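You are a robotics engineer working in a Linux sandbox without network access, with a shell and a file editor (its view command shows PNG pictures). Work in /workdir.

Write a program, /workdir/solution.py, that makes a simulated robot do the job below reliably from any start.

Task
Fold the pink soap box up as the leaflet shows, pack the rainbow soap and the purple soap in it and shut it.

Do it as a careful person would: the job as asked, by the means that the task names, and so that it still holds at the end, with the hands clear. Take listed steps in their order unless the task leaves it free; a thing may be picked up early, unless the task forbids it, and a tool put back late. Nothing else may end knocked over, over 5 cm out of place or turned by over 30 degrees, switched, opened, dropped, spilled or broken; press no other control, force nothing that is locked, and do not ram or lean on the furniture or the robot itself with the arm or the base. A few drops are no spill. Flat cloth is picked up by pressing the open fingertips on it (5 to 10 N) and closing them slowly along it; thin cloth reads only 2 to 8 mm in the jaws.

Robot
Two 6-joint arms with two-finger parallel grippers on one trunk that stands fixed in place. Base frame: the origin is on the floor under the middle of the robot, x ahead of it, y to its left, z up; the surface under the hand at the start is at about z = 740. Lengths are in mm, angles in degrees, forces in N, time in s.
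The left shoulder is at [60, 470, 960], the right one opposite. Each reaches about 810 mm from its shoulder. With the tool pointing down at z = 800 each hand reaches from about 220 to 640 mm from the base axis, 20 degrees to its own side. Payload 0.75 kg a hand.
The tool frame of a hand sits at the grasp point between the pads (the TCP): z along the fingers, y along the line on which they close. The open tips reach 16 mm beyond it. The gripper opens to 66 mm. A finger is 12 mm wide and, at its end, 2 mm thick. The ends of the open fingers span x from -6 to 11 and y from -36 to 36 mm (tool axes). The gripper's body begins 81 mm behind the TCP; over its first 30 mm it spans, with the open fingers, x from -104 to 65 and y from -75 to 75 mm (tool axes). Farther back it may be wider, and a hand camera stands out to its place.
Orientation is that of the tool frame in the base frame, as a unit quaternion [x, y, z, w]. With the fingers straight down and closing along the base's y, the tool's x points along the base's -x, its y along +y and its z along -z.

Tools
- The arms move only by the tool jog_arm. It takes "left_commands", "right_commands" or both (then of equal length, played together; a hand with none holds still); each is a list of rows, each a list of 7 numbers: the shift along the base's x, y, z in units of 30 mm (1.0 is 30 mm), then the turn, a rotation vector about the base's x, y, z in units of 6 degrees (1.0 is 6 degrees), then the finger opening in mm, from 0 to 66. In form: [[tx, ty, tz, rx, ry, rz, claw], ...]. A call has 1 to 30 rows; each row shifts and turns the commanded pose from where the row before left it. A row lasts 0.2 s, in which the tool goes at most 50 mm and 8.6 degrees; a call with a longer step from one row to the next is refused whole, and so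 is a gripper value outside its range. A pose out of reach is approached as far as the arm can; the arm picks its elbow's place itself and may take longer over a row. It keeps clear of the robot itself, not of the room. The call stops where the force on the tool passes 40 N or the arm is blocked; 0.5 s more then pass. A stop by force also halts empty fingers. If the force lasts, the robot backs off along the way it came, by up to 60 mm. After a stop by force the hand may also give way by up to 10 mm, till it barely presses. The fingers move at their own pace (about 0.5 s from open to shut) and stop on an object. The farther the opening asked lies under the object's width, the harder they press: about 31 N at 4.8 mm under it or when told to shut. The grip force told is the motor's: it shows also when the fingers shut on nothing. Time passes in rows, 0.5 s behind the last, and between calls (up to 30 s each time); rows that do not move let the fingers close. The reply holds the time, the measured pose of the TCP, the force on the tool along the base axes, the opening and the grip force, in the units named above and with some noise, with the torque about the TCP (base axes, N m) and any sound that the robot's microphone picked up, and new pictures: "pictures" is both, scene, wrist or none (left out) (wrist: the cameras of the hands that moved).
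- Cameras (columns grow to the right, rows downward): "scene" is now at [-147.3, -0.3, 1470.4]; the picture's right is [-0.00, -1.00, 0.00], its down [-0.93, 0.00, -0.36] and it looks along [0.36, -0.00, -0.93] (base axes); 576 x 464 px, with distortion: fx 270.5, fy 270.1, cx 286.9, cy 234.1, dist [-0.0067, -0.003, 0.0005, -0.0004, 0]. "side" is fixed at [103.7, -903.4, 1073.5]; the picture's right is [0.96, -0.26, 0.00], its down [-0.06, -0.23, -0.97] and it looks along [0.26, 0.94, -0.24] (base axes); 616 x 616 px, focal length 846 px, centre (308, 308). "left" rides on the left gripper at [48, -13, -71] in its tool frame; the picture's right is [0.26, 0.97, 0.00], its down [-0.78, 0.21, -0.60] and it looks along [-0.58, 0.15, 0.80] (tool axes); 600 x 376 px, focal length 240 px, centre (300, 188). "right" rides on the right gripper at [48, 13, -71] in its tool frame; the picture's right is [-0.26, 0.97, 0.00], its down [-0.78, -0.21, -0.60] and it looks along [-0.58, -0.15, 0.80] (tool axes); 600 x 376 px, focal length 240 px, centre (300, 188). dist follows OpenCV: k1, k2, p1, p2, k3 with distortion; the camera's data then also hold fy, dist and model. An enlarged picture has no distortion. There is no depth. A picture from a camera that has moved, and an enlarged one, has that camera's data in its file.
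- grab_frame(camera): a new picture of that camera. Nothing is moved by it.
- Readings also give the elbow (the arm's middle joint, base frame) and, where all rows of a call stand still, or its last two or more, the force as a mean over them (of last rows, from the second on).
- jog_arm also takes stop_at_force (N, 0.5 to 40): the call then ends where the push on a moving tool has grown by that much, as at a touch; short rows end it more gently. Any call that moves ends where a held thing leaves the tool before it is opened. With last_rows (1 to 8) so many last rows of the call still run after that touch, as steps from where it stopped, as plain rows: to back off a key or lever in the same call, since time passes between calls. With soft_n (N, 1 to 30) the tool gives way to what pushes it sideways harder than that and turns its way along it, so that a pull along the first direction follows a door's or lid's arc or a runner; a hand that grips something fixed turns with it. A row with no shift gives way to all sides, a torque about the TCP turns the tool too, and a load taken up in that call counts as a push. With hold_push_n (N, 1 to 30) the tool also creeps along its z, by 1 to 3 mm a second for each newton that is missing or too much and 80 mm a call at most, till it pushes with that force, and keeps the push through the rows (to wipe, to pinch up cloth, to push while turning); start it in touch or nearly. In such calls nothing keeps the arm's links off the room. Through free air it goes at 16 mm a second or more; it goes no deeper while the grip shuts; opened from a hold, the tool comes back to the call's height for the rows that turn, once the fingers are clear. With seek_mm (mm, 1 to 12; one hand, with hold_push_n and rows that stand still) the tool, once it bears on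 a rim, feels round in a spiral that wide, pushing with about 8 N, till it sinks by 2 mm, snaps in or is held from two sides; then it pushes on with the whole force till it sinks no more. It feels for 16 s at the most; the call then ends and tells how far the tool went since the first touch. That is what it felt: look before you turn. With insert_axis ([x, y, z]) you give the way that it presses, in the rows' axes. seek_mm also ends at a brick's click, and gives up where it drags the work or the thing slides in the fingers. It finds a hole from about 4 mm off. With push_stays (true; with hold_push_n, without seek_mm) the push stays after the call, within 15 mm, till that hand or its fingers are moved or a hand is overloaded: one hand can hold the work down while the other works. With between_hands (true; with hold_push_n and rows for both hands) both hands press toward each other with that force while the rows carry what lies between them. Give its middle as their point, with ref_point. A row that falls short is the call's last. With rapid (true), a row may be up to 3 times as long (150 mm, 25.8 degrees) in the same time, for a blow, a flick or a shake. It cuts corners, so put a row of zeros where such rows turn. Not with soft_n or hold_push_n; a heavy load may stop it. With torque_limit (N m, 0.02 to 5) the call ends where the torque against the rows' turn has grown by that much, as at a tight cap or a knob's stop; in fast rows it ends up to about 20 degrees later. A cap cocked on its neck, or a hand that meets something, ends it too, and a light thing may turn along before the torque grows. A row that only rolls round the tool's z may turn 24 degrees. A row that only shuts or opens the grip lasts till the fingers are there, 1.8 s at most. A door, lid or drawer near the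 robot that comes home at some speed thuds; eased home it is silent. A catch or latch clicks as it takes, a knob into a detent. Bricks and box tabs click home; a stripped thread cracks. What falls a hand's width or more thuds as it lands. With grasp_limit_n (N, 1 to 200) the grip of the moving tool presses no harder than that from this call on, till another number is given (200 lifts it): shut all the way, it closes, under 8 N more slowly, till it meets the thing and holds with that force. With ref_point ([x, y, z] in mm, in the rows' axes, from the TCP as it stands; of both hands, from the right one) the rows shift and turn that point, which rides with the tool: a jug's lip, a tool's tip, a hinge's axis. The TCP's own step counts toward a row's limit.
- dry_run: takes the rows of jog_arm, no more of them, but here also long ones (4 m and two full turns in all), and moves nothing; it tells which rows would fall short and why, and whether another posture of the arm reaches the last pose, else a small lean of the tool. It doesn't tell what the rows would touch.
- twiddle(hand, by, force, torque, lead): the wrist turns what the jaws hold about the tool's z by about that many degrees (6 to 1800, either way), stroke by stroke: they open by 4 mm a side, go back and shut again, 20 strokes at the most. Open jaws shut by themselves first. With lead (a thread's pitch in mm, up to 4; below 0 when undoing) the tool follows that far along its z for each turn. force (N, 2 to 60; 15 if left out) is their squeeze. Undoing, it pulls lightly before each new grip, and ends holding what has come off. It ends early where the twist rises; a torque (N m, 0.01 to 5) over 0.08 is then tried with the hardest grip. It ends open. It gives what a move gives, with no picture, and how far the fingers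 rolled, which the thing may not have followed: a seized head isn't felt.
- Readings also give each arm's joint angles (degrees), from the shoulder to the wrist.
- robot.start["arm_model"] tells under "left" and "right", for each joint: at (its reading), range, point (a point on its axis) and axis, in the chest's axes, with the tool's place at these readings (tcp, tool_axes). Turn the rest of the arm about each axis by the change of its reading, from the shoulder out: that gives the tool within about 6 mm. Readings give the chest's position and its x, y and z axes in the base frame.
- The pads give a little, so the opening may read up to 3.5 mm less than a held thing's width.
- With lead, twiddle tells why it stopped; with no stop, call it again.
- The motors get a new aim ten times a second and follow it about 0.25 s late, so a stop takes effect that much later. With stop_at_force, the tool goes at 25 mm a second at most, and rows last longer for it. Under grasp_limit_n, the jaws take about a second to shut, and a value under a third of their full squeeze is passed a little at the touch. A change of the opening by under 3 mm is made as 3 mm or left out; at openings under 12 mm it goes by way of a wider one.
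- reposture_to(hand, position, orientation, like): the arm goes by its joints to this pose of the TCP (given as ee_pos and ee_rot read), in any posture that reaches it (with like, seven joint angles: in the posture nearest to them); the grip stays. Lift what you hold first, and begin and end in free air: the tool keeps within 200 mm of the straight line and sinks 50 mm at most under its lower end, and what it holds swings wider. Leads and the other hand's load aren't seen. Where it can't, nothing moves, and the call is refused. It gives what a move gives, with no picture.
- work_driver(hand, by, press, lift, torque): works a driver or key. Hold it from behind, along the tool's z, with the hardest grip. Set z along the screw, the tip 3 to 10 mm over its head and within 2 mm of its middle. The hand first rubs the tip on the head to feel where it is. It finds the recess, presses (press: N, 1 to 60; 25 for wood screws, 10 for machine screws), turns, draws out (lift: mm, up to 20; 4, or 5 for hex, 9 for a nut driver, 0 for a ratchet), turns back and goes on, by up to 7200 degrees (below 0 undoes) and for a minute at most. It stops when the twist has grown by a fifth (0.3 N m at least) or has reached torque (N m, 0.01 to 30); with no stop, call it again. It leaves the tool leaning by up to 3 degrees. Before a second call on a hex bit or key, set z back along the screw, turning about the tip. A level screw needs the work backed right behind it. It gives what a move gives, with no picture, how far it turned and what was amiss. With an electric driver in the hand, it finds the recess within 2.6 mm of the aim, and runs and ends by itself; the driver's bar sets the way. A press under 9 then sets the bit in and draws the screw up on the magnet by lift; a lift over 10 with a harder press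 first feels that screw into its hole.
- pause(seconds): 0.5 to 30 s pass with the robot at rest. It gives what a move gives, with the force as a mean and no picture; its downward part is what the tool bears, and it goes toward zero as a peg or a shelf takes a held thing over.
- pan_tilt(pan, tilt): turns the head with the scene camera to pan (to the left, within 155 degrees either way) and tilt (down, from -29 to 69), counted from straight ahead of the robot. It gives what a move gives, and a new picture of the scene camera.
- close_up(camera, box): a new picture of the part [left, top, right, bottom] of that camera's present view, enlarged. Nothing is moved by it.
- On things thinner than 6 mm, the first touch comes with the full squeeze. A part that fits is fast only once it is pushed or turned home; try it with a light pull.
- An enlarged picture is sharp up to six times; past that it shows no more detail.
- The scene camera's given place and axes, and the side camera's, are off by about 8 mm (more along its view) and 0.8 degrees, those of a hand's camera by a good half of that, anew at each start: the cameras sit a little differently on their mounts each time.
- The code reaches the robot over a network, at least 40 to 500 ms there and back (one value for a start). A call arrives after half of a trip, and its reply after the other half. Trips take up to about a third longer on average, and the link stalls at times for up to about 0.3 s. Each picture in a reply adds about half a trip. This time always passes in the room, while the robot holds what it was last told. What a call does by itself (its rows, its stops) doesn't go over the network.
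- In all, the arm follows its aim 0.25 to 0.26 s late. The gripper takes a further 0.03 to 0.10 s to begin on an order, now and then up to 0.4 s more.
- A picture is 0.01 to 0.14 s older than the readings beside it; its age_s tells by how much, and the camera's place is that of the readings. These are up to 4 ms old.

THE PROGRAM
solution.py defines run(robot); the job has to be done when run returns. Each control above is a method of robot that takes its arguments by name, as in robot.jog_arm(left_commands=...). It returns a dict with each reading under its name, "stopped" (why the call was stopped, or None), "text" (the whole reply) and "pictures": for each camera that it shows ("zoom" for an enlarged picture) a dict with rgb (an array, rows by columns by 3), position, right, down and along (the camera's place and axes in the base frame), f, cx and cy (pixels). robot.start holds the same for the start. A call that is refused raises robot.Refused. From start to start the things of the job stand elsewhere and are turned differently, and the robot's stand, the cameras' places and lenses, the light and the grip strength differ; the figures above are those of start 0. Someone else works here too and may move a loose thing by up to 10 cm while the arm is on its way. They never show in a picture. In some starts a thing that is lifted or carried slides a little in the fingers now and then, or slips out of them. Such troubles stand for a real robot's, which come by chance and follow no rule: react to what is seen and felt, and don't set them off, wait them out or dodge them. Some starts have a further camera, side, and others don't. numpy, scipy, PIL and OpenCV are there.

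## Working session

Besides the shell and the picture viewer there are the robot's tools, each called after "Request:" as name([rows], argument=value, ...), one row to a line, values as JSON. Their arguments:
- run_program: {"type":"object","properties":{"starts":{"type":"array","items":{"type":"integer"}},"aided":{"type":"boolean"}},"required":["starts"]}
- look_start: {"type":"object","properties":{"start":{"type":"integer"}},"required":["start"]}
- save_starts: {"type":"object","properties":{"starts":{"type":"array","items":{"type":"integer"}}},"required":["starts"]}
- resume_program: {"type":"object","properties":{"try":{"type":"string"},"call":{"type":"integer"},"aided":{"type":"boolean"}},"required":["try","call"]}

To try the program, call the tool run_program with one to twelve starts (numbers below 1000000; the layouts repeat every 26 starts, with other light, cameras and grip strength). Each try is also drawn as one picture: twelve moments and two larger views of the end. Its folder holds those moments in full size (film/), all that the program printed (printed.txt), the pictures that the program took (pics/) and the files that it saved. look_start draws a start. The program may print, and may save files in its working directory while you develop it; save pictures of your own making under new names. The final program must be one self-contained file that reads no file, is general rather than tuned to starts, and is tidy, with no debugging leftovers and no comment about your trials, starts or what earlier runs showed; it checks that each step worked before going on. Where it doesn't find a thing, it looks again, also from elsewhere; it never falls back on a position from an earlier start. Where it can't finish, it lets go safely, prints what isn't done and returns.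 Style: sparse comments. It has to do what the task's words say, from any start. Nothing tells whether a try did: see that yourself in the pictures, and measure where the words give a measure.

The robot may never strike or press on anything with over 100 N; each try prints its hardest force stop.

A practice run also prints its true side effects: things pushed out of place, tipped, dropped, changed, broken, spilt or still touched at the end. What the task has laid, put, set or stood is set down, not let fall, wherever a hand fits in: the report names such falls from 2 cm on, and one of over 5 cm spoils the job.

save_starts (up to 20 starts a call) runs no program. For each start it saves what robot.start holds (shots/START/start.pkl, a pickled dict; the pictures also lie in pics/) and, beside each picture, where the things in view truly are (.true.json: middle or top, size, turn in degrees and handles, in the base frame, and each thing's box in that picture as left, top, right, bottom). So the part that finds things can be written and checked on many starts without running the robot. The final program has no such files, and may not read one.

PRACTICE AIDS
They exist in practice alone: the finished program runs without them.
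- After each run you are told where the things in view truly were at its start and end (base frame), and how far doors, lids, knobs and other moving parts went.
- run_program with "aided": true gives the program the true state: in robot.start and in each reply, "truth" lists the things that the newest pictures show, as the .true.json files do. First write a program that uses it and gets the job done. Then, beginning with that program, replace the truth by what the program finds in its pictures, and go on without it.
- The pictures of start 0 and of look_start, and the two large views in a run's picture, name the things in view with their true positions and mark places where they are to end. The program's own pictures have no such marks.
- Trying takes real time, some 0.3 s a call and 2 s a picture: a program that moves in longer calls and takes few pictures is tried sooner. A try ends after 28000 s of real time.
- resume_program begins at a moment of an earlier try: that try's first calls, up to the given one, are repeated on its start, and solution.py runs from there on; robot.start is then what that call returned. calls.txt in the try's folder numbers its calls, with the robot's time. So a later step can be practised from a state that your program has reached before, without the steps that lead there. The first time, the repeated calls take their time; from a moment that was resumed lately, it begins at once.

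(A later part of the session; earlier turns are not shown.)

Request:
run_program(starts=[25,7,12,20,10,16,22,3,18,0,13,5], aided=true)

```text
start 25: the program ran to its end; ended at 834 s after 352 calls; force stops 0; side effects: soap box is still touched; picture: runs/082_start25/film.png
truly, at the start (base frame, mm): pink soap box middle [376.0, 97.0, 741.0], turned -7.0 degrees; rainbow soap middle [499.0, -362.0, 758.0], turned 3.0 degrees; pink soap box inside top [376.0, 98.0, 743.0], turned -7.0 degrees; purple soap middle [500.0, -266.0, 758.0], turned -4.0 degrees; soap board middle [500.0, -314.0, 743.0], turned -1.0 degrees; pink soap box front wall middle [367.0, 27.0, 741.0], turned to -0.0 degrees (shut 90.0, open 0.0); pink soap box wall top middle [365.0, 6.0, 741.0], turned to -0.0 degrees (shut 90.0, open 0.0); pink soap box inner wall middle [362.0, -15.0, 741.0], turned to -0.0 degrees (shut 90.0, open 0.0); pink soap box left front ear middle [264.0, 39.0, 741.0], turned to 0.0 degrees (shut 90.0, open 0.0); pink soap box left side middle [272.0, 109.0, 741.0], turned to 0.0 degrees (shut 90.0, open 0.0); pink soap box right front ear middle [471.0, 14.0, 741.0], turned to 0.0 degrees (shut 90.0, open 0.0); pink soap box back wall middle [384.0, 166.0, 741.0], turned to -0.0 degrees (shut 90.0, open 0.0); pink soap box right side middle [480.0, 84.0, 741.0], turned to 0.0 degrees (shut 90.0, open 0.0); pink soap box left back ear middle [280.0, 177.0, 741.0], turned to 0.0 degrees (shut 90.0, open 0.0); pink soap box right back ear middle [487.0, 152.0, 741.0], turned to 0.0 degrees (shut 90.0, open 0.0); pink soap box lid middle [392.0, 230.0, 741.0], turned to -0.0 degrees (shut 90.0, open 0.0)
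truly, at the end (base frame, mm): pink soap box middle [401.0, 77.0, 741.0], turned 162.0 degrees; rainbow soap middle [499.0, -362.0, 758.0], turned 3.0 degrees; pink soap box inside top [400.0, 75.0, 743.0], turned 162.0 degrees; purple soap middle [500.0, -266.0, 758.0], turned -4.0 degrees; pink soap box back wall middle [378.0, 10.0, 741.0], turned to 0.4 degrees (shut 90.0, open 0.0); pink soap box left back ear middle [450.0, 7.0, 762.0], turned to 84.5 degrees (shut 90.0, open 0.0); pink soap box inner wall middle [432.0, 169.0, 764.0], turned to 0.9 degrees (shut 90.0, open 0.0); pink soap box right back ear middle [319.0, 51.0, 763.0], turned to 84.9 degrees (shut 90.0, open 0.0); pink soap box lid middle [358.0, -51.0, 742.0], turned to -0.2 degrees (shut 90.0, open 0.0); pink soap box wall top middle [429.0, 161.0, 745.0], turned to 64.8 degrees (shut 90.0, open 0.0); pink soap box left side middle [485.0, 48.0, 759.0], turned to 82.0 degrees (shut 90.0, open 0.0); pink soap box front wall middle [423.0, 143.0, 742.0], turned to 0.0 degrees (shut 90.0, open 0.0); pink soap box right side middle [315.0, 105.0, 759.0], turned to 78.7 degrees (shut 90.0, open 0.0); pink soap box left front ear middle [480.0, 102.0, 762.0], turned to 86.2 degrees (shut 90.0, open 0.0); pink soap box right front ear middle [351.0, 145.0, 763.0], turned to 85.9 degrees (shut 90.0, open 0.0); pink soap box left lid wing middle [447.0, -83.0, 742.0], turned to 0.1 degrees (shut 90.0, open 0.0)
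truly, parts that move: pink soap box front wall turns from 90 (shut) to 0 (open) degrees: -0 at the start, -0.2 to 11.8 on the way, 0 at the end; pink soap box wall top turns from 90 (shut) to 0 (open) degrees: -0 at the start, -0 to 111.7 on the way, 64.8 at the end; pink soap box inner wall turns from 90 (shut) to 0 (open) degrees: -0 at the start, -0 to 14.1 on the way, 0.9 at the end; pink soap box left front ear turns from 90 (shut) to 0 (open) degrees: 0 at the start, -10 to 146.1 on the way, 86.2 at the end; pink soap box left side turns from 90 (shut) to 0 (open) degrees: 0 at the start, -0.1 to 138.9 on the way, 82 at the end; pink soap box right front ear turns from 90 (shut) to 0 (open) degrees: 0 at the start, -1.8 to 145.6 on the way, 85.9 at the end; pink soap box back wall turns from 90 (shut) to 0 (open) degrees: -0 at the start, -0.1 to 0.4 on the way, 0.4 at the end; pink soap box right side turns from 90 (shut) to 0 (open) degrees: 0 at the start, 0 to 135.2 on the way, 78.7 at the end
QUIT ['measuring', 'right side', 'left side']

start 7: the program ran to its end; ended at 411 s after 140 calls; force stops 1, the hardest at 40 N; side effects: soap box is still touched; soap box left side is still touched; picture: runs/082_start7/film.png
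truly, at the start (base frame, mm): pink soap box middle [327.0, 120.0, 741.0], turned 8.0 degrees; rainbow soap middle [435.0, -205.0, 758.0], turned 6.0 degrees; pink soap box inside top [327.0, 122.0, 743.0], turned 8.0 degrees; purple soap middle [431.0, -109.0, 758.0], turned -1.0 degrees; pink soap box right back ear middle [421.0, 202.0, 741.0], turned to 0.0 degrees (shut 90.0, open 0.0); pink soap box back wall middle [318.0, 189.0, 741.0], turned to -0.0 degrees (shut 90.0, open 0.0); pink soap box right lid wing middle [403.0, 268.0, 741.0], turned to 0.0 degrees (shut 90.0, open 0.0); pink soap box lid middle [309.0, 253.0, 741.0], turned to -0.0 degrees (shut 90.0, open 0.0); soap board middle [433.0, -157.0, 743.0], turned 2.0 degrees; pink soap box right side middle [431.0, 134.0, 741.0], turned to 0.0 degrees (shut 90.0, open 0.0); pink soap box inner wall middle [342.0, 9.0, 741.0], turned to -0.0 degrees (shut 90.0, open 0.0); pink soap box wall top middle [339.0, 30.0, 741.0], turned to -0.0 degrees (shut 90.0, open 0.0); pink soap box lid flap middle [301.0, 313.0, 741.0], turned to 0.0 degrees (shut 90.0, open 0.0); pink soap box front wall middle [336.0, 51.0, 741.0], turned to -0.0 degrees (shut 90.0, open 0.0); pink soap box right front ear middle [440.0, 64.0, 741.0], turned to 0.0 degrees (shut 90.0, open 0.0); pink soap box left back ear middle [214.0, 174.0, 741.0], turned to 0.0 degrees (shut 90.0, open 0.0)
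truly, at the end (base frame, mm): pink soap box middle [362.0, 100.0, 741.0], turned 75.0 degrees; rainbow soap middle [435.0, -205.0, 758.0], turned 6.0 degrees; pink soap box inside top [360.0, 100.0, 743.0], turned 75.0 degrees; purple soap middle [431.0, -109.0, 758.0], turned -1.0 degrees; pink soap box left side middle [334.0, -1.0, 742.0], turned to 0.1 degrees (shut 90.0, open 0.0); pink soap box right side middle [386.0, 187.0, 759.0], turned to 78.0 degrees (shut 90.0, open 0.0); pink soap box right front ear middle [429.0, 152.0, 764.0], turned to 84.4 degrees (shut 90.0, open 0.0); pink soap box right back ear middle [332.0, 180.0, 763.0], turned to 84.9 degrees (shut 90.0, open 0.0); pink soap box left back ear middle [268.0, 17.0, 742.0], turned to 0.4 degrees (shut 90.0, open 0.0); pink soap box left front ear middle [402.0, -20.0, 742.0], turned to 0.1 degrees (shut 90.0, open 0.0); pink soap box front wall middle [429.0, 81.0, 742.0], turned to 0.0 degrees (shut 90.0, open 0.0); pink soap box back wall middle [295.0, 118.0, 742.0], turned to 0.1 degrees (shut 90.0, open 0.0); pink soap box wall top middle [450.0, 75.0, 742.0], turned to -0.0 degrees (shut 90.0, open 0.0); pink soap box inner wall middle [470.0, 70.0, 742.0], turned to -0.0 degrees (shut 90.0, open 0.0); pink soap box left lid wing middle [205.0, 45.0, 742.0], turned to 0.1 degrees (shut 90.0, open 0.0); pink soap box lid middle [232.0, 135.0, 742.0], turned to -0.0 degrees (shut 90.0, open 0.0)
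truly, parts that move: pink soap box right back ear turns from 90 (shut) to 0 (open) degrees: 0 at the start, -2 to 143.3 on the way, 84.9 at the end; pink soap box back wall turns from 90 (shut) to 0 (open) degrees: -0 at the start, -0.1 to 0.2 on the way, 0.1 at the end; pink soap box right lid wing turns from 90 (shut) to 0 (open) degrees: 0 at the start, 0 to 0.1 on the way, 0.1 at the end; pink soap box lid turns from 90 (shut) to 0 (open) degrees: -0 at the start, -0.1 to 0.1 on the way, -0 at the end; pink soap box right side turns from 90 (shut) to 0 (open) degrees: 0 at the start, 0 to 135.1 on the way, 78 at the end; pink soap box inner wall turns from 90 (shut) to 0 (open) degrees: -0 at the start, -0 to -0 on the way, -0 at the end; pink soap box wall top turns from 90 (shut) to 0 (open) degrees: -0 at the start, -0 to -0 on the way, -0 at the end; pink soap box lid flap turns from 90 (shut) to 0 (open) degrees: 0 at the start, 0 to 0.1 on the way, 0.1 at the end
QUIT ['measuring', 'right side']

start 12: the program ran to its end; ended at 502 s after 230 calls; force stops 0; side effects: soap box is still touched; picture: runs/082_start12/film.png
truly, at the start (base frame, mm): pink soap box middle [365.0, 243.0, 741.0], turned 172.0 degrees; rainbow soap middle [546.0, -178.0, 758.0], turned 67.0 degrees; pink soap box inside top [365.0, 241.0, 743.0], turned 172.0 degrees; purple soap middle [460.0, -134.0, 758.0], turned 60.0 degrees; pink soap box lid flap middle [337.0, 50.0, 741.0], turned to 0.0 degrees (shut 90.0, open 0.0); soap board middle [503.0, -156.0, 743.0], turned 63.0 degrees; pink soap box lid middle [346.0, 110.0, 741.0], turned to -0.0 degrees (shut 90.0, open 0.0); pink soap box back wall middle [355.0, 174.0, 741.0], turned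 to -0.0 degrees (shut 90.0, open 0.0); pink soap box left lid wing middle [439.0, 94.0, 741.0], turned to 0.0 degrees (shut 90.0, open 0.0); pink soap box front wall middle [375.0, 312.0, 741.0], turned to -0.0 degrees (shut 90.0, open 0.0); pink soap box right side middle [262.0, 258.0, 741.0], turned to 0.0 degrees (shut 90.0, open 0.0); pink soap box right back ear middle [252.0, 190.0, 741.0], turned to 0.0 degrees (shut 90.0, open 0.0); pink soap box right lid wing middle [252.0, 121.0, 741.0], turned to 0.0 degrees (shut 90.0, open 0.0); pink soap box left side middle [469.0, 228.0, 741.0], turned to 0.0 degrees (shut 90.0, open 0.0); pink soap box left back ear middle [459.0, 160.0, 741.0], turned to 0.0 degrees (shut 90.0, open 0.0); pink soap box wall top middle [378.0, 333.0, 741.0], turned to -0.0 degrees (shut 90.0, open 0.0)
truly, at the end (base frame, mm): pink soap box middle [355.0, 104.0, 741.0], turned -101.0 degrees; rainbow soap middle [546.0, -178.0, 758.0], turned 67.0 degrees; pink soap box inside top [357.0, 103.0, 743.0], turned -101.0 degrees; purple soap middle [460.0, -134.0, 758.0], turned 60.0 degrees; pink soap box left side middle [373.0, 192.0, 759.0], turned to 79.0 degrees (shut 90.0, open 0.0); pink soap box left front ear middle [319.0, 180.0, 763.0], turned to 84.6 degrees (shut 90.0, open 0.0); pink soap box left back ear middle [417.0, 162.0, 763.0], turned to 85.7 degrees (shut 90.0, open 0.0); pink soap box right side middle [336.0, 5.0, 753.0], turned to 38.9 degrees (shut 90.0, open 0.0); pink soap box front wall middle [287.0, 117.0, 742.0], turned to 0.1 degrees (shut 90.0, open 0.0); pink soap box back wall middle [424.0, 90.0, 741.0], turned to 0.2 degrees (shut 90.0, open 0.0); pink soap box right front ear middle [267.0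, 19.0, 753.0], turned to 0.1 degrees (shut 90.0, open 0.0); pink soap box right back ear middle [404.0, -8.0, 753.0], turned to 0.3 degrees (shut 90.0, open 0.0); pink soap box wall top middle [266.0, 121.0, 742.0], turned to -0.0 degrees (shut 90.0, open 0.0); pink soap box inner wall middle [245.0, 125.0, 742.0], turned to -0.0 degrees (shut 90.0, open 0.0); pink soap box lid middle [487.0, 78.0, 742.0], turned to -0.1 degrees (shut 90.0, open 0.0); pink soap box left lid wing middle [507.0, 170.0, 742.0], turned to 0.4 degrees (shut 90.0, open 0.0)
truly, parts that move: pink soap box lid flap turns from 90 (shut) to 0 (open) degrees: 0 at the start, 0 to 0.3 on the way, 0.3 at the end; pink soap box lid turns from 90 (shut) to 0 (open) degrees: -0 at the start, -0.1 to 0.1 on the way, -0.1 at the end; pink soap box back wall turns from 90 (shut) to 0 (open) degrees: -0 at the start, -0.1 to 0.3 on the way, 0.2 at the end; pink soap box left lid wing turns from 90 (shut) to 0 (open) degrees: 0 at the start, 0 to 0.5 on the way, 0.4 at the end; pink soap box front wall turns from 90 (shut) to 0 (open) degrees: -0 at the start, -0 to 0.2 on the way, 0.1 at the end; pink soap box right side turns from 90 (shut) to 0 (open) degrees: 0 at the start, 0 to 74.1 on the way, 38.9 at the end; pink soap box right back ear turns from 90 (shut) to 0 (open) degrees: 0 at the start, 0 to 0.3 on the way, 0.3 at the end; pink soap box right lid wing turns from 90 (shut) to 0 (open) degrees: 0 at the start, -0.1 to 0.3 on the way, 0 at the end
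QUIT ['measuring', 'left side']

start 20: the program ran to its end; ended at 670 s after 333 calls; force stops 0; side effects: soap box is still touched; picture: runs/082_start20/film.png
truly, at the start (base frame, mm): pink soap box middle [324.0, 251.0, 741.0], turned -143.0 degrees; rainbow soap middle [321.0, -153.0, 758.0], turned -145.0 degrees; pink soap box inside top [325.0, 250.0, 743.0], turned -143.0 degrees; purple soap middle [371.0, -235.0, 758.0], turned -152.0 degrees; soap board middle [346.0, -194.0, 743.0], turned -149.0 degrees; pink soap box right lid wing middle [332.0, 85.0, 741.0], turned to 0.0 degrees (shut 90.0, open 0.0); pink soap box back wall middle [366.0, 196.0, 741.0], turned to -0.0 degrees (shut 90.0, open 0.0); pink soap box lid flap middle [442.0, 97.0, 741.0], turned to 0.0 degrees (shut 90.0, open 0.0); pink soap box lid middle [405.0, 144.0, 741.0], turned to -0.0 degrees (shut 90.0, open 0.0); pink soap box left back ear middle [449.0, 260.0, 741.0], turned to 0.0 degrees (shut 90.0, open 0.0); pink soap box left side middle [407.0, 315.0, 741.0], turned to 0.0 degrees (shut 90.0, open 0.0); pink soap box right back ear middle [283.0, 133.0, 741.0], turned to 0.0 degrees (shut 90.0, open 0.0); pink soap box front wall middle [282.0, 307.0, 741.0], turned to -0.0 degrees (shut 90.0, open 0.0); pink soap box right side middle [241.0, 188.0, 741.0], turned to 0.0 degrees (shut 90.0, open 0.0); pink soap box wall top middle [269.0, 324.0, 741.0], turned to -0.0 degrees (shut 90.0, open 0.0); pink soap box left lid wing middle [482.0, 200.0, 741.0], turned to 0.0 degrees (shut 90.0, open 0.0)
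truly, at the end (base frame, mm): pink soap box middle [335.0, 155.0, 741.0], turned 158.0 degrees; rainbow soap middle [321.0, -153.0, 758.0], turned -145.0 degrees; pink soap box inside top [334.0, 153.0, 743.0], turned 158.0 degrees; purple soap middle [371.0, -235.0, 758.0], turned -152.0 degrees; pink soap box back wall middle [309.0, 90.0, 741.0], turned to 0.4 degrees (shut 90.0, open 0.0); pink soap box left back ear middle [380.0, 82.0, 762.0], turned to 84.4 degrees (shut 90.0, open 0.0); pink soap box inner wall middle [372.0, 246.0, 763.0], turned to 0.8 degrees (shut 90.0, open 0.0); pink soap box right back ear middle [251.0, 135.0, 763.0], turned to 84.9 degrees (shut 90.0, open 0.0); pink soap box lid middle [284.0, 30.0, 742.0], turned to -0.1 degrees (shut 90.0, open 0.0); pink soap box wall top middle [369.0, 237.0, 745.0], turned to 61.0 degrees (shut 90.0, open 0.0); pink soap box left side middle [418.0, 121.0, 759.0], turned to 80.8 degrees (shut 90.0, open 0.0); pink soap box front wall middle [361.0, 219.0, 742.0], turned to -0.1 degrees (shut 90.0, open 0.0); pink soap box right side middle [251.0, 189.0, 759.0], turned to 78.3 degrees (shut 90.0, open 0.0); pink soap box left front ear middle [417.0, 175.0, 763.0], turned to 84.8 degrees (shut 90.0, open 0.0); pink soap box right front ear middle [290.0, 227.0, 763.0], turned to 85.9 degrees (shut 90.0, open 0.0); pink soap box left lid wing middle [371.0, -8.0, 742.0], turned to 0.3 degrees (shut 90.0, open 0.0)
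truly, parts that move: pink soap box right lid wing turns from 90 (shut) to 0 (open) degrees: 0 at the start, 0 to 0.6 on the way, 0.5 at the end; pink soap box back wall turns from 90 (shut) to 0 (open) degrees: -0 at the start, -0.3 to 0.4 on the way, 0.4 at the end; pink soap box lid flap turns from 90 (shut) to 0 (open) degrees: 0 at the start, 0 to 0.4 on the way, 0.3 at the end; pink soap box lid turns from 90 (shut) to 0 (open) degrees: -0 at the start, -0.1 to 0.1 on the way, -0.1 at the end; pink soap box left back ear turns from 90 (shut) to 0 (open) degrees: 0 at the start, -12.3 to 143.3 on the way, 84.4 at the end; pink soap box left side turns from 90 (shut) to 0 (open) degrees: 0 at the start, 0 to 140 on the way, 80.8 at the end; pink soap box right back ear turns from 90 (shut) to 0 (open) degrees: 0 at the start, -0.2 to 144.4 on the way, 84.9 at the end; pink soap box front wall turns from 90 (shut) to 0 (open) degrees: -0 at the start, -0.1 to 13.3 on the way, -0.1 at the end
QUIT ['measuring', 'left side', 'right side']

start 10: the program ran to its end; ended at 628 s after 328 calls; force stops 0; side effects: soap box is still touched; picture: runs/082_start10/film.png
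truly, at the start (base frame, mm): pink soap box middle [328.0, 167.0, 741.0], turned -147.0 degrees; rainbow soap middle [294.0, -324.0, 758.0], turned -20.0 degrees; pink soap box inside top [329.0, 166.0, 743.0], turned -147.0 degrees; purple soap middle [334.0, -236.0, 758.0], turned -27.0 degrees; pink soap box left side middle [416.0, 224.0, 741.0], turned to 0.0 degrees (shut 90.0, open 0.0); pink soap box back wall middle [366.0, 109.0, 741.0], turned to -0.0 degrees (shut 90.0, open 0.0); pink soap box left back ear middle [453.0, 166.0, 741.0], turned to 0.0 degrees (shut 90.0, open 0.0); pink soap box front wall middle [290.0, 226.0, 741.0], turned to -0.0 degrees (shut 90.0, open 0.0); pink soap box left front ear middle [377.0, 283.0, 741.0], turned to 0.0 degrees (shut 90.0, open 0.0); pink soap box wall top middle [278.0, 244.0, 741.0], turned to -0.0 degrees (shut 90.0, open 0.0); pink soap box left lid wing middle [481.0, 104.0, 741.0], turned to 0.0 degrees (shut 90.0, open 0.0); pink soap box lid middle [400.0, 55.0, 741.0], turned to -0.0 degrees (shut 90.0, open 0.0); pink soap box inner wall middle [267.0, 262.0, 741.0], turned to -0.0 degrees (shut 90.0, open 0.0); soap board middle [314.0, -280.0, 743.0], turned -24.0 degrees; pink soap box right side middle [240.0, 111.0, 741.0], turned to 0.0 degrees (shut 90.0, open 0.0); pink soap box right back ear middle [277.0, 53.0, 741.0], turned to 0.0 degrees (shut 90.0, open 0.0)
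truly, at the end (base frame, mm): pink soap box middle [344.0, 117.0, 741.0], turned 163.0 degrees; rainbow soap middle [294.0, -324.0, 758.0], turned -20.0 degrees; pink soap box inside top [343.0, 116.0, 743.0], turned 163.0 degrees; purple soap middle [334.0, -236.0, 758.0], turned -27.0 degrees; pink soap box back wall middle [324.0, 50.0, 741.0], turned to 0.4 degrees (shut 90.0, open 0.0); pink soap box left back ear middle [396.0, 49.0, 762.0], turned to 84.0 degrees (shut 90.0, open 0.0); pink soap box inner wall middle [372.0, 212.0, 763.0], turned to 0.9 degrees (shut 90.0, open 0.0); pink soap box right back ear middle [263.0, 89.0, 763.0], turned to 84.6 degrees (shut 90.0, open 0.0); pink soap box lid middle [306.0, -11.0, 742.0], turned to -0.1 degrees (shut 90.0, open 0.0); pink soap box wall top middle [369.0, 203.0, 745.0], turned to 61.1 degrees (shut 90.0, open 0.0); pink soap box left side middle [430.0, 92.0, 759.0], turned to 80.2 degrees (shut 90.0, open 0.0); pink soap box front wall middle [364.0, 184.0, 742.0], turned to 0.1 degrees (shut 90.0, open 0.0); pink soap box right side middle [258.0, 143.0, 759.0], turned to 79.4 degrees (shut 90.0, open 0.0); pink soap box left front ear middle [423.0, 146.0, 763.0], turned to 84.5 degrees (shut 90.0, open 0.0); pink soap box right front ear middle [293.0, 184.0, 763.0], turned to 85.8 degrees (shut 90.0, open 0.0); pink soap box left lid wing middle [396.0, -41.0, 742.0], turned to -0.0 degrees (shut 90.0, open 0.0)
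truly, parts that move: pink soap box left side turns from 90 (shut) to 0 (open) degrees: 0 at the start, 0 to 138.3 on the way, 80.2 at the end; pink soap box back wall turns from 90 (shut) to 0 (open) degrees: -0 at the start, -0 to 0.6 on the way, 0.4 at the end; pink soap box left back ear turns from 90 (shut) to 0 (open) degrees: 0 at the start, -8.6 to 142.7 on the way, 84 at the end; pink soap box front wall turns from 90 (shut) to 0 (open) degrees: -0 at the start, -0 to 11.9 on the way, 0.1 at the end; pink soap box left front ear turns from 90 (shut) to 0 (open) degrees: 0 at the start, -8.7 to 143.7 on the way, 84.5 at the end; pink soap box wall top turns from 90 (shut) to 0 (open) degrees: -0 at the start, -0 to 106.6 on the way, 61.1 at the end; pink soap box left lid wing turns from 90 (shut) to 0 (open) degrees: 0 at the start, 0 to 0 on the way, -0 at the end; pink soap box lid turns from 90 (shut) to 0 (open) degrees: -0 at the start, -0.1 to -0 on the way, -0.1 at the end
QUIT ['measuring', 'left side', 'right side']

start 16: the program ran to its end; ended at 660 s after 345 calls; force stops 0; side effects: soap box is still touched; picture: runs/082_start16/film.png
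truly, at the start (base frame, mm): pink soap box middle [304.0, 155.0, 741.0], turned 6.0 degrees; rainbow soap middle [359.0, -67.0, 758.0], turned -122.0 degrees; pink soap box inside top [304.0, 156.0, 743.0], turned 6.0 degrees; purple soap middle [437.0, -124.0, 758.0], turned -129.0 degrees; pink soap box right back ear middle [400.0, 234.0, 741.0], turned to 0.0 degrees (shut 90.0, open 0.0); pink soap box right side middle [408.0, 166.0, 741.0], turned to 0.0 degrees (shut 90.0, open 0.0); pink soap box back wall middle [297.0, 224.0, 741.0], turned to -0.0 degrees (shut 90.0, open 0.0); pink soap box right lid wing middle [384.0, 300.0, 741.0], turned to 0.0 degrees (shut 90.0, open 0.0); pink soap box lid middle [290.0, 288.0, 741.0], turned to -0.0 degrees (shut 90.0, open 0.0); pink soap box right front ear middle [415.0, 96.0, 741.0], turned to 0.0 degrees (shut 90.0, open 0.0); pink soap box front wall middle [311.0, 85.0, 741.0], turned to -0.0 degrees (shut 90.0, open 0.0); pink soap box lid flap middle [283.0, 348.0, 741.0], turned to 0.0 degrees (shut 90.0, open 0.0); pink soap box wall top middle [314.0, 64.0, 741.0], turned to -0.0 degrees (shut 90.0, open 0.0); pink soap box left back ear middle [193.0, 212.0, 741.0], turned to 0.0 degrees (shut 90.0, open 0.0); pink soap box inner wall middle [316.0, 43.0, 741.0], turned to -0.0 degrees (shut 90.0, open 0.0); pink soap box left side middle [200.0, 144.0, 741.0], turned to 0.0 degrees (shut 90.0, open 0.0)
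truly, at the end (base frame, mm): pink soap box middle [360.0, 153.0, 741.0], turned 116.0 degrees; rainbow soap middle [359.0, -67.0, 758.0], turned -122.0 degrees; pink soap box inside top [359.0, 153.0, 743.0], turned 116.0 degrees; purple soap middle [437.0, -124.0, 758.0], turned -129.0 degrees; pink soap box back wall middle [298.0, 122.0, 741.0], turned to 0.4 degrees (shut 90.0, open 0.0); pink soap box right back ear middle [283.0, 194.0, 764.0], turned to 83.3 degrees (shut 90.0, open 0.0); pink soap box inner wall middle [446.0, 196.0, 765.0], turned to 1.0 degrees (shut 90.0, open 0.0); pink soap box right side middle [320.0, 235.0, 759.0], turned to 76.2 degrees (shut 90.0, open 0.0); pink soap box left back ear middle [346.0, 69.0, 762.0], turned to 85.8 degrees (shut 90.0, open 0.0); pink soap box lid middle [240.0, 94.0, 742.0], turned to -0.1 degrees (shut 90.0, open 0.0); pink soap box wall top middle [440.0, 193.0, 745.0], turned to 69.6 degrees (shut 90.0, open 0.0); pink soap box front wall middle [423.0, 184.0, 742.0], turned to 0.5 degrees (shut 90.0, open 0.0); pink soap box right front ear middle [375.0, 238.0, 764.0], turned to 83.2 degrees (shut 90.0, open 0.0); pink soap box left front ear middle [435.0, 115.0, 763.0], turned to 84.1 degrees (shut 90.0, open 0.0); pink soap box left side middle [400.0, 73.0, 759.0], turned to 80.3 degrees (shut 90.0, open 0.0); pink soap box right lid wing middle [196.0, 178.0, 742.0], turned to 0.1 degrees (shut 90.0, open 0.0)
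truly, parts that move: pink soap box right back ear turns from 90 (shut) to 0 (open) degrees: 0 at the start, -7.2 to 141.7 on the way, 83.3 at the end; pink soap box right side turns from 90 (shut) to 0 (open) degrees: 0 at the start, 0 to 137.6 on the way, 76.2 at the end; pink soap box back wall turns from 90 (shut) to 0 (open) degrees: -0 at the start, -0.2 to 0.4 on the way, 0.4 at the end; pink soap box right lid wing turns from 90 (shut) to 0 (open) degrees: 0 at the start, 0 to 0.2 on the way, 0.1 at the end; pink soap box lid turns from 90 (shut) to 0 (open) degrees: -0 at the start, -0.1 to 0.1 on the way, -0.1 at the end; pink soap box right front ear turns from 90 (shut) to 0 (open) degrees: 0 at the start, -7.3 to 143.9 on the way, 83.2 at the end; pink soap box front wall turns from 90 (shut) to 0 (open) degrees: -0 at the start, -0.1 to 12.5 on the way, 0.5 at the end; pink soap box lid flap turns from 90 (shut) to 0 (open) degrees: 0 at the start, 0 to 0.1 on the way, 0.1 at the end
QUIT ['measuring', 'right side', 'left side']

start 22: the program ran to its end; ended at 753 s after 388 calls; force stops 0; side effects: soap box is still touched; picture: runs/082_start22/film.png
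truly, at the start (base frame, mm): pink soap box middle [382.0, 127.0, 741.0], turned -18.0 degrees; rainbow soap middle [411.0, -116.0, 758.0], turned 116.0 degrees; pink soap box inside top [382.0, 128.0, 743.0], turned -18.0 degrees; purple soap middle [321.0, -152.0, 758.0], turned 109.0 degrees; soap board middle [366.0, -134.0, 743.0], turned 112.0 degrees; pink soap box left side middle [282.0, 160.0, 741.0], turned to 0.0 degrees (shut 90.0, open 0.0); pink soap box left front ear middle [260.0, 93.0, 741.0], turned to 0.0 degrees (shut 90.0, open 0.0); pink soap box front wall middle [360.0, 60.0, 741.0], turned to -0.0 degrees (shut 90.0, open 0.0); pink soap box wall top middle [353.0, 40.0, 741.0], turned to -0.0 degrees (shut 90.0, open 0.0); pink soap box left back ear middle [304.0, 225.0, 741.0], turned to 0.0 degrees (shut 90.0, open 0.0); pink soap box back wall middle [403.0, 193.0, 741.0], turned to -0.0 degrees (shut 90.0, open 0.0); pink soap box inner wall middle [346.0, 20.0, 741.0], turned to -0.0 degrees (shut 90.0, open 0.0); pink soap box left lid wing middle [335.0, 286.0, 741.0], turned to 0.0 degrees (shut 90.0, open 0.0); pink soap box lid middle [424.0, 254.0, 741.0], turned to -0.0 degrees (shut 90.0, open 0.0); pink soap box right side middle [481.0, 94.0, 741.0], turned to 0.0 degrees (shut 90.0, open 0.0); pink soap box right front ear middle [458.0, 27.0, 741.0], turned to 0.0 degrees (shut 90.0, open 0.0)
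truly, at the end (base frame, mm): pink soap box middle [331.0, 178.0, 741.0], turned 151.0 degrees; rainbow soap middle [411.0, -116.0, 758.0], turned 116.0 degrees; pink soap box inside top [330.0, 176.0, 743.0], turned 151.0 degrees; purple soap middle [321.0, -152.0, 758.0], turned 109.0 degrees; pink soap box back wall middle [297.0, 117.0, 741.0], turned to 0.4 degrees (shut 90.0, open 0.0); pink soap box left back ear middle [366.0, 101.0, 762.0], turned to 84.8 degrees (shut 90.0, open 0.0); pink soap box inner wall middle [377.0, 261.0, 765.0], turned to 1.0 degrees (shut 90.0, open 0.0); pink soap box right back ear middle [246.0, 168.0, 763.0], turned to 84.7 degrees (shut 90.0, open 0.0); pink soap box lid middle [265.0, 61.0, 742.0], turned to -0.2 degrees (shut 90.0, open 0.0); pink soap box wall top middle [374.0, 255.0, 745.0], turned to 71.7 degrees (shut 90.0, open 0.0); pink soap box left side middle [409.0, 135.0, 759.0], turned to 82.2 degrees (shut 90.0, open 0.0); pink soap box front wall middle [365.0, 239.0, 742.0], turned to 0.6 degrees (shut 90.0, open 0.0); pink soap box right side middle [252.0, 222.0, 759.0], turned to 79.0 degrees (shut 90.0, open 0.0); pink soap box left front ear middle [414.0, 189.0, 762.0], turned to 85.7 degrees (shut 90.0, open 0.0); pink soap box right front ear middle [296.0, 256.0, 763.0], turned to 83.1 degrees (shut 90.0, open 0.0); pink soap box left lid wing middle [347.0, 13.0, 742.0], turned to 0.1 degrees (shut 90.0, open 0.0)
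truly, parts that move: pink soap box left side turns from 90 (shut) to 0 (open) degrees: 0 at the start, 0 to 139.6 on the way, 82.2 at the end; pink soap box left front ear turns from 90 (shut) to 0 (open) degrees: 0 at the start, -11.5 to 145.5 on the way, 85.7 at the end; pink soap box front wall turns from 90 (shut) to 0 (open) degrees: -0 at the start, -0.1 to 11.1 on the way, 0.6 at the end; pink soap box wall top turns from 90 (shut) to 0 (open) degrees: -0 at the start, -0 to 124.8 on the way, 71.7 at the end; pink soap box left back ear turns from 90 (shut) to 0 (open) degrees: 0 at the start, -11.5 to 144.6 on the way, 84.8 at the end; pink soap box back wall turns from 90 (shut) to 0 (open) degrees: -0 at the start, -0 to 0.8 on the way, 0.4 at the end; pink soap box inner wall turns from 90 (shut) to 0 (open) degrees: -0 at the start, -0 to 14 on the way, 1 at the end; pink soap box left lid wing turns from 90 (shut) to 0 (open) degrees: 0 at the start, -0.2 to 0.1 on the way, 0.1 at the end
QUIT ['measuring', 'right side', 'left side']

start 3: the program ran to its end; ended at 745 s after 346 calls; force stops 0; side effects: soap box is still touched; picture: runs/082_start3/film.png
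truly, at the start (base frame, mm): pink soap box middle [391.0, 170.0, 741.0], turned -180.0 degrees; rainbow soap middle [380.0, -108.0, 758.0], turned -169.0 degrees; pink soap box inside top [391.0, 168.0, 743.0], turned -180.0 degrees; purple soap middle [391.0, -204.0, 758.0], turned -176.0 degrees; soap board middle [386.0, -156.0, 743.0], turned -173.0 degrees; pink soap box lid flap middle [391.0, -24.0, 741.0], turned to 0.0 degrees (shut 90.0, open 0.0); pink soap box front wall middle [391.0, 240.0, 741.0], turned to -0.0 degrees (shut 90.0, open 0.0); pink soap box wall top middle [391.0, 261.0, 741.0], turned to -0.0 degrees (shut 90.0, open 0.0); pink soap box inner wall middle [391.0, 282.0, 741.0], turned to -0.0 degrees (shut 90.0, open 0.0); pink soap box right side middle [286.0, 170.0, 741.0], turned to 0.0 degrees (shut 90.0, open 0.0); pink soap box right front ear middle [286.0, 240.0, 741.0], turned to 0.0 degrees (shut 90.0, open 0.0); pink soap box back wall middle [391.0, 100.0, 741.0], turned to -0.0 degrees (shut 90.0, open 0.0); pink soap box right lid wing middle [296.0, 33.0, 741.0], turned to 0.0 degrees (shut 90.0, open 0.0); pink soap box right back ear middle [286.0, 101.0, 741.0], turned to 0.0 degrees (shut 90.0, open 0.0); pink soap box left side middle [495.0, 170.0, 741.0], turned to 0.0 degrees (shut 90.0, open 0.0); pink soap box left front ear middle [495.0, 240.0, 741.0], turned to 0.0 degrees (shut 90.0, open 0.0)
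truly, at the end (base frame, mm): pink soap box middle [329.0, 172.0, 741.0], turned 144.0 degrees; rainbow soap middle [380.0, -108.0, 758.0], turned -169.0 degrees; pink soap box inside top [328.0, 171.0, 743.0], turned 144.0 degrees; purple soap middle [391.0, -204.0, 758.0], turned -176.0 degrees; pink soap box back wall middle [288.0, 116.0, 741.0], turned to 0.3 degrees (shut 90.0, open 0.0); pink soap box left back ear middle [356.0, 91.0, 763.0], turned to 84.0 degrees (shut 90.0, open 0.0); pink soap box inner wall middle [386.0, 252.0, 764.0], turned to 0.7 degrees (shut 90.0, open 0.0); pink soap box right back ear middle [244.0, 173.0, 762.0], turned to 85.8 degrees (shut 90.0, open 0.0); pink soap box lid middle [250.0, 64.0, 742.0], turned to -0.2 degrees (shut 90.0, open 0.0); pink soap box wall top middle [381.0, 245.0, 745.0], turned to 64.1 degrees (shut 90.0, open 0.0); pink soap box left side middle [402.0, 120.0, 759.0], turned to 78.9 degrees (shut 90.0, open 0.0); pink soap box front wall middle [370.0, 229.0, 742.0], turned to 0.1 degrees (shut 90.0, open 0.0); pink soap box right side middle [256.0, 225.0, 759.0], turned to 80.7 degrees (shut 90.0, open 0.0); pink soap box left front ear middle [413.0, 173.0, 763.0], turned to 85.3 degrees (shut 90.0, open 0.0); pink soap box right front ear middle [303.0, 253.0, 763.0], turned to 84.9 degrees (shut 90.0, open 0.0); pink soap box left lid wing middle [325.0, 6.0, 742.0], turned to 0.1 degrees (shut 90.0, open 0.0)
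truly, parts that move: pink soap box lid flap turns from 90 (shut) to 0 (open) degrees: 0 at the start, 0 to 0.1 on the way, 0.1 at the end; pink soap box front wall turns from 90 (shut) to 0 (open) degrees: -0 at the start, -0.1 to 12.8 on the way, 0.1 at the end; pink soap box wall top turns from 90 (shut) to 0 (open) degrees: -0 at the start, -0 to 111.2 on the way, 64.1 at the end; pink soap box inner wall turns from 90 (shut) to 0 (open) degrees: -0 at the start, -0 to 13.8 on the way, 0.7 at the end; pink soap box right side turns from 90 (shut) to 0 (open) degrees: 0 at the start, 0 to 137.1 on the way, 80.7 at the end; pink soap box right front ear turns from 90 (shut) to 0 (open) degrees: 0 at the start, -6 to 144.8 on the way, 84.9 at the end; pink soap box back wall turns from 90 (shut) to 0 (open) degrees: -0 at the start, -0.3 to 0.4 on the way, 0.3 at the end; pink soap box right lid wing turns from 90 (shut) to 0 (open) degrees: 0 at the start, 0 to 0 on the way, 0 at the end
QUIT ['measuring', 'left side', 'right side']

start 18: the program ran to its end; ended at 695 s after 361 calls; force stops 0; side effects: soap box is still touched; picture: runs/082_start18/film.png
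truly, at the start (base frame, mm): pink soap box middle [274.0, 105.0, 741.0], turned -79.0 degrees; rainbow soap middle [396.0, -175.0, 758.0], turned 19.0 degrees; pink soap box inside top [275.0, 105.0, 743.0], turned -79.0 degrees; purple soap middle [371.0, -82.0, 758.0], turned 12.0 degrees; pink soap box back wall middle [342.0, 118.0, 741.0], turned to -0.0 degrees (shut 90.0, open 0.0); pink soap box lid middle [405.0, 131.0, 741.0], turned to -0.0 degrees (shut 90.0, open 0.0); pink soap box left back ear middle [321.0, 220.0, 741.0], turned to 0.0 degrees (shut 90.0, open 0.0); pink soap box right back ear middle [361.0, 16.0, 741.0], turned to 0.0 degrees (shut 90.0, open 0.0); soap board middle [383.0, -129.0, 743.0], turned 15.0 degrees; pink soap box left side middle [253.0, 207.0, 741.0], turned to 0.0 degrees (shut 90.0, open 0.0); pink soap box left lid wing middle [389.0, 224.0, 741.0], turned to 0.0 degrees (shut 90.0, open 0.0); pink soap box right lid wing middle [426.0, 38.0, 741.0], turned to 0.0 degrees (shut 90.0, open 0.0); pink soap box right side middle [294.0, 2.0, 741.0], turned to 0.0 degrees (shut 90.0, open 0.0); pink soap box front wall middle [205.0, 91.0, 741.0], turned to -0.0 degrees (shut 90.0, open 0.0); pink soap box lid flap middle [464.0, 143.0, 741.0], turned to 0.0 degrees (shut 90.0, open 0.0); pink soap box wall top middle [184.0, 87.0, 741.0], turned to -0.0 degrees (shut 90.0, open 0.0)
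truly, at the end (base frame, mm): pink soap box middle [355.0, 174.0, 741.0], turned 134.0 degrees; rainbow soap middle [396.0, -175.0, 758.0], turned 19.0 degrees; pink soap box inside top [354.0, 173.0, 743.0], turned 134.0 degrees; purple soap middle [371.0, -82.0, 758.0], turned 12.0 degrees; pink soap box back wall middle [305.0, 126.0, 741.0], turned to 0.4 degrees (shut 90.0, open 0.0); pink soap box right back ear middle [272.0, 189.0, 762.0], turned to 85.2 degrees (shut 90.0, open 0.0); pink soap box left back ear middle [363.0, 85.0, 762.0], turned to 68.4 degrees (shut 90.0, open 0.0); pink soap box inner wall middle [424.0, 240.0, 765.0], turned to 0.9 degrees (shut 90.0, open 0.0); pink soap box lid middle [258.0, 81.0, 742.0], turned to -0.1 degrees (shut 90.0, open 0.0); pink soap box wall top middle [419.0, 235.0, 745.0], turned to 70.0 degrees (shut 90.0, open 0.0); pink soap box right side middle [294.0, 238.0, 759.0], turned to 81.0 degrees (shut 90.0, open 0.0); pink soap box left side middle [417.0, 110.0, 759.0], turned to 82.1 degrees (shut 90.0, open 0.0); pink soap box front wall middle [406.0, 222.0, 742.0], turned to 0.6 degrees (shut 90.0, open 0.0); pink soap box left front ear middle [438.0, 160.0, 762.0], turned to 85.1 degrees (shut 90.0, open 0.0); pink soap box right front ear middle [345.0, 257.0, 763.0], turned to 85.1 degrees (shut 90.0, open 0.0); pink soap box right lid wing middle [191.0, 148.0, 742.0], turned to 0.0 degrees (shut 90.0, open 0.0)
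truly, parts that move: pink soap box back wall turns from 90 (shut) to 0 (open) degrees: -0 at the start, -0 to 1.5 on the way, 0.4 at the end; pink soap box lid turns from 90 (shut) to 0 (open) degrees: -0 at the start, -0.1 to 0.1 on the way, -0.1 at the end; pink soap box left back ear turns from 90 (shut) to 0 (open) degrees: 0 at the start, -13.8 to 143.3 on the way, 68.4 at the end; pink soap box right back ear turns from 90 (shut) to 0 (open) degrees: 0 at the start, -8.1 to 144.8 on the way, 85.2 at the end; pink soap box left side turns from 90 (shut) to 0 (open) degrees: 0 at the start, 0 to 140.7 on the way, 82.1 at the end; pink soap box left lid wing turns from 90 (shut) to 0 (open) degrees: 0 at the start, -0.2 to 0 on the way, 0 at the end; pink soap box right lid wing turns from 90 (shut) to 0 (open) degrees: 0 at the start, -0.1 to 0 on the way, 0 at the end; pink soap box right side turns from 90 (shut) to 0 (open) degrees: 0 at the start, 0 to 138.1 on the way, 81 at the end
QUIT ['measuring', 'left side', 'right side']

start 0: the program ran to its end; ended at 693 s after 347 calls; force stops 0; side effects: soap box is still touched; picture: runs/082_start0/film.png
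truly, at the start (base frame, mm): pink soap box middle [259.0, 41.0, 741.0], turned -102.0 degrees; rainbow soap middle [352.0, -259.0, 758.0], turned -169.0 degrees; pink soap box inside top [260.0, 41.0, 743.0], turned -102.0 degrees; purple soap middle [363.0, -354.0, 758.0], turned -176.0 degrees; pink soap box lid middle [390.0, 12.0, 741.0], turned to -0.0 degrees (shut 90.0, open 0.0); pink soap box back wall middle [327.0, 26.0, 741.0], turned to -0.0 degrees (shut 90.0, open 0.0); pink soap box right lid wing middle [371.0, -80.0, 741.0], turned to 0.0 degrees (shut 90.0, open 0.0); pink soap box lid flap middle [448.0, -1.0, 741.0], turned to 0.0 degrees (shut 90.0, open 0.0); pink soap box right back ear middle [303.0, -75.0, 741.0], turned to 0.0 degrees (shut 90.0, open 0.0); pink soap box left lid wing middle [412.0, 104.0, 741.0], turned to 0.0 degrees (shut 90.0, open 0.0); pink soap box left back ear middle [348.0, 128.0, 741.0], turned to 0.0 degrees (shut 90.0, open 0.0); pink soap box right side middle [236.0, -61.0, 741.0], turned to 0.0 degrees (shut 90.0, open 0.0); pink soap box left side middle [281.0, 144.0, 741.0], turned to 0.0 degrees (shut 90.0, open 0.0); pink soap box front wall middle [190.0, 56.0, 741.0], turned to -0.0 degrees (shut 90.0, open 0.0); pink soap box left front ear middle [212.0, 158.0, 741.0], turned to 0.0 degrees (shut 90.0, open 0.0); soap board middle [358.0, -307.0, 743.0], turned -173.0 degrees
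truly, at the end (base frame, mm): pink soap box middle [386.0, 77.0, 741.0], turned 161.0 degrees; rainbow soap middle [352.0, -259.0, 758.0], turned -169.0 degrees; pink soap box inside top [385.0, 75.0, 743.0], turned 161.0 degrees; purple soap middle [363.0, -354.0, 758.0], turned -176.0 degrees; pink soap box back wall middle [364.0, 11.0, 741.0], turned to 0.4 degrees (shut 90.0, open 0.0); pink soap box left back ear middle [435.0, 7.0, 762.0], turned to 85.3 degrees (shut 90.0, open 0.0); pink soap box inner wall middle [417.0, 168.0, 765.0], turned to 1.0 degrees (shut 90.0, open 0.0); pink soap box right back ear middle [304.0, 51.0, 762.0], turned to 84.0 degrees (shut 90.0, open 0.0); pink soap box wall top middle [414.0, 161.0, 745.0], turned to 68.3 degrees (shut 90.0, open 0.0); pink soap box lid middle [343.0, -51.0, 742.0], turned to -0.2 degrees (shut 90.0, open 0.0); pink soap box front wall middle [408.0, 143.0, 742.0], turned to 0.3 degrees (shut 90.0, open 0.0); pink soap box left side middle [471.0, 48.0, 759.0], turned to 81.1 degrees (shut 90.0, open 0.0); pink soap box right side middle [301.0, 105.0, 759.0], turned to 79.9 degrees (shut 90.0, open 0.0); pink soap box left front ear middle [466.0, 102.0, 763.0], turned to 85.7 degrees (shut 90.0, open 0.0); pink soap box right front ear middle [338.0, 146.0, 763.0], turned to 84.0 degrees (shut 90.0, open 0.0); pink soap box left lid wing middle [432.0, -83.0, 742.0], turned to -0.0 degrees (shut 90.0, open 0.0)
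truly, parts that move: pink soap box lid turns from 90 (shut) to 0 (open) degrees: -0 at the start, -0.2 to -0 on the way, -0.2 at the end; pink soap box back wall turns from 90 (shut) to 0 (open) degrees: -0 at the start, -0.1 to 0.4 on the way, 0.4 at the end; pink soap box right lid wing turns from 90 (shut) to 0 (open) degrees: 0 at the start, -0.1 to 0 on the way, 0 at the end; pink soap box lid flap turns from 90 (shut) to 0 (open) degrees: 0 at the start, 0 to 0.2 on the way, 0.2 at the end; pink soap box right back ear turns from 90 (shut) to 0 (open) degrees: 0 at the start, -11.2 to 142.8 on the way, 84 at the end; pink soap box left lid wing turns from 90 (shut) to 0 (open) degrees: 0 at the start, -0.3 to 0 on the way, -0 at the end; pink soap box left back ear turns from 90 (shut) to 0 (open) degrees: 0 at the start, -8 to 145.3 on the way, 85.3 at the end; pink soap box right side turns from 90 (shut) to 0 (open) degrees: 0 at the start, 0 to 139.5 on the way, 79.9 at the end
QUIT ['measuring', 'right side', 'left side']

start 13: the program ran to its end; ended at 750 s after 392 calls; force stops 0; side effects: soap box is still touched; picture: runs/082_start13/film.png
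truly, at the start (base frame, mm): pink soap box middle [331.0, 227.0, 741.0], turned -123.0 degrees; rainbow soap middle [367.0, -187.0, 758.0], turned 36.0 degrees; pink soap box inside top [332.0, 226.0, 743.0], turned -123.0 degrees; purple soap middle [317.0, -106.0, 758.0], turned 29.0 degrees; pink soap box back wall middle [389.0, 189.0, 741.0], turned to -0.0 degrees (shut 90.0, open 0.0); pink soap box lid middle [443.0, 153.0, 741.0], turned to -0.0 degrees (shut 90.0, open 0.0); pink soap box front wall middle [272.0, 265.0, 741.0], turned to -0.0 degrees (shut 90.0, open 0.0); pink soap box left side middle [388.0, 314.0, 741.0], turned to 0.0 degrees (shut 90.0, open 0.0); pink soap box left back ear middle [445.0, 276.0, 741.0], turned to 0.0 degrees (shut 90.0, open 0.0); pink soap box right side middle [273.0, 139.0, 741.0], turned to 0.0 degrees (shut 90.0, open 0.0); pink soap box right back ear middle [331.0, 102.0, 741.0], turned to 0.0 degrees (shut 90.0, open 0.0); pink soap box wall top middle [254.0, 277.0, 741.0], turned to -0.0 degrees (shut 90.0, open 0.0); soap board middle [342.0, -147.0, 743.0], turned 32.0 degrees; pink soap box left lid wing middle [497.0, 231.0, 741.0], turned to 0.0 degrees (shut 90.0, open 0.0); pink soap box left front ear middle [329.0, 353.0, 741.0], turned to 0.0 degrees (shut 90.0, open 0.0); pink soap box right lid wing middle [393.0, 73.0, 741.0], turned to 0.0 degrees (shut 90.0, open 0.0)
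truly, at the end (base frame, mm): pink soap box middle [339.0, 189.0, 741.0], turned 149.0 degrees; rainbow soap middle [367.0, -187.0, 758.0], turned 36.0 degrees; pink soap box inside top [338.0, 188.0, 743.0], turned 149.0 degrees; purple soap middle [317.0, -106.0, 758.0], turned 29.0 degrees; pink soap box back wall middle [303.0, 129.0, 741.0], turned to 0.4 degrees (shut 90.0, open 0.0); pink soap box left back ear middle [372.0, 111.0, 762.0], turned to 84.4 degrees (shut 90.0, open 0.0); pink soap box inner wall middle [389.0, 272.0, 764.0], turned to 0.9 degrees (shut 90.0, open 0.0); pink soap box right back ear middle [254.0, 182.0, 762.0], turned to 85.0 degrees (shut 90.0, open 0.0); pink soap box lid middle [269.0, 74.0, 742.0], turned to -0.2 degrees (shut 90.0, open 0.0); pink soap box wall top middle [385.0, 265.0, 745.0], turned to 65.8 degrees (shut 90.0, open 0.0); pink soap box left side middle [415.0, 143.0, 759.0], turned to 81.9 degrees (shut 90.0, open 0.0); pink soap box front wall middle [375.0, 249.0, 742.0], turned to 0.3 degrees (shut 90.0, open 0.0); pink soap box right side middle [262.0, 235.0, 759.0], turned to 80.8 degrees (shut 90.0, open 0.0); pink soap box left front ear middle [422.0, 197.0, 762.0], turned to 84.8 degrees (shut 90.0, open 0.0); pink soap box right front ear middle [307.0, 267.0, 763.0], turned to 84.7 degrees (shut 90.0, open 0.0); pink soap box left lid wing middle [349.0, 23.0, 742.0], turned to 0.1 degrees (shut 90.0, open 0.0)
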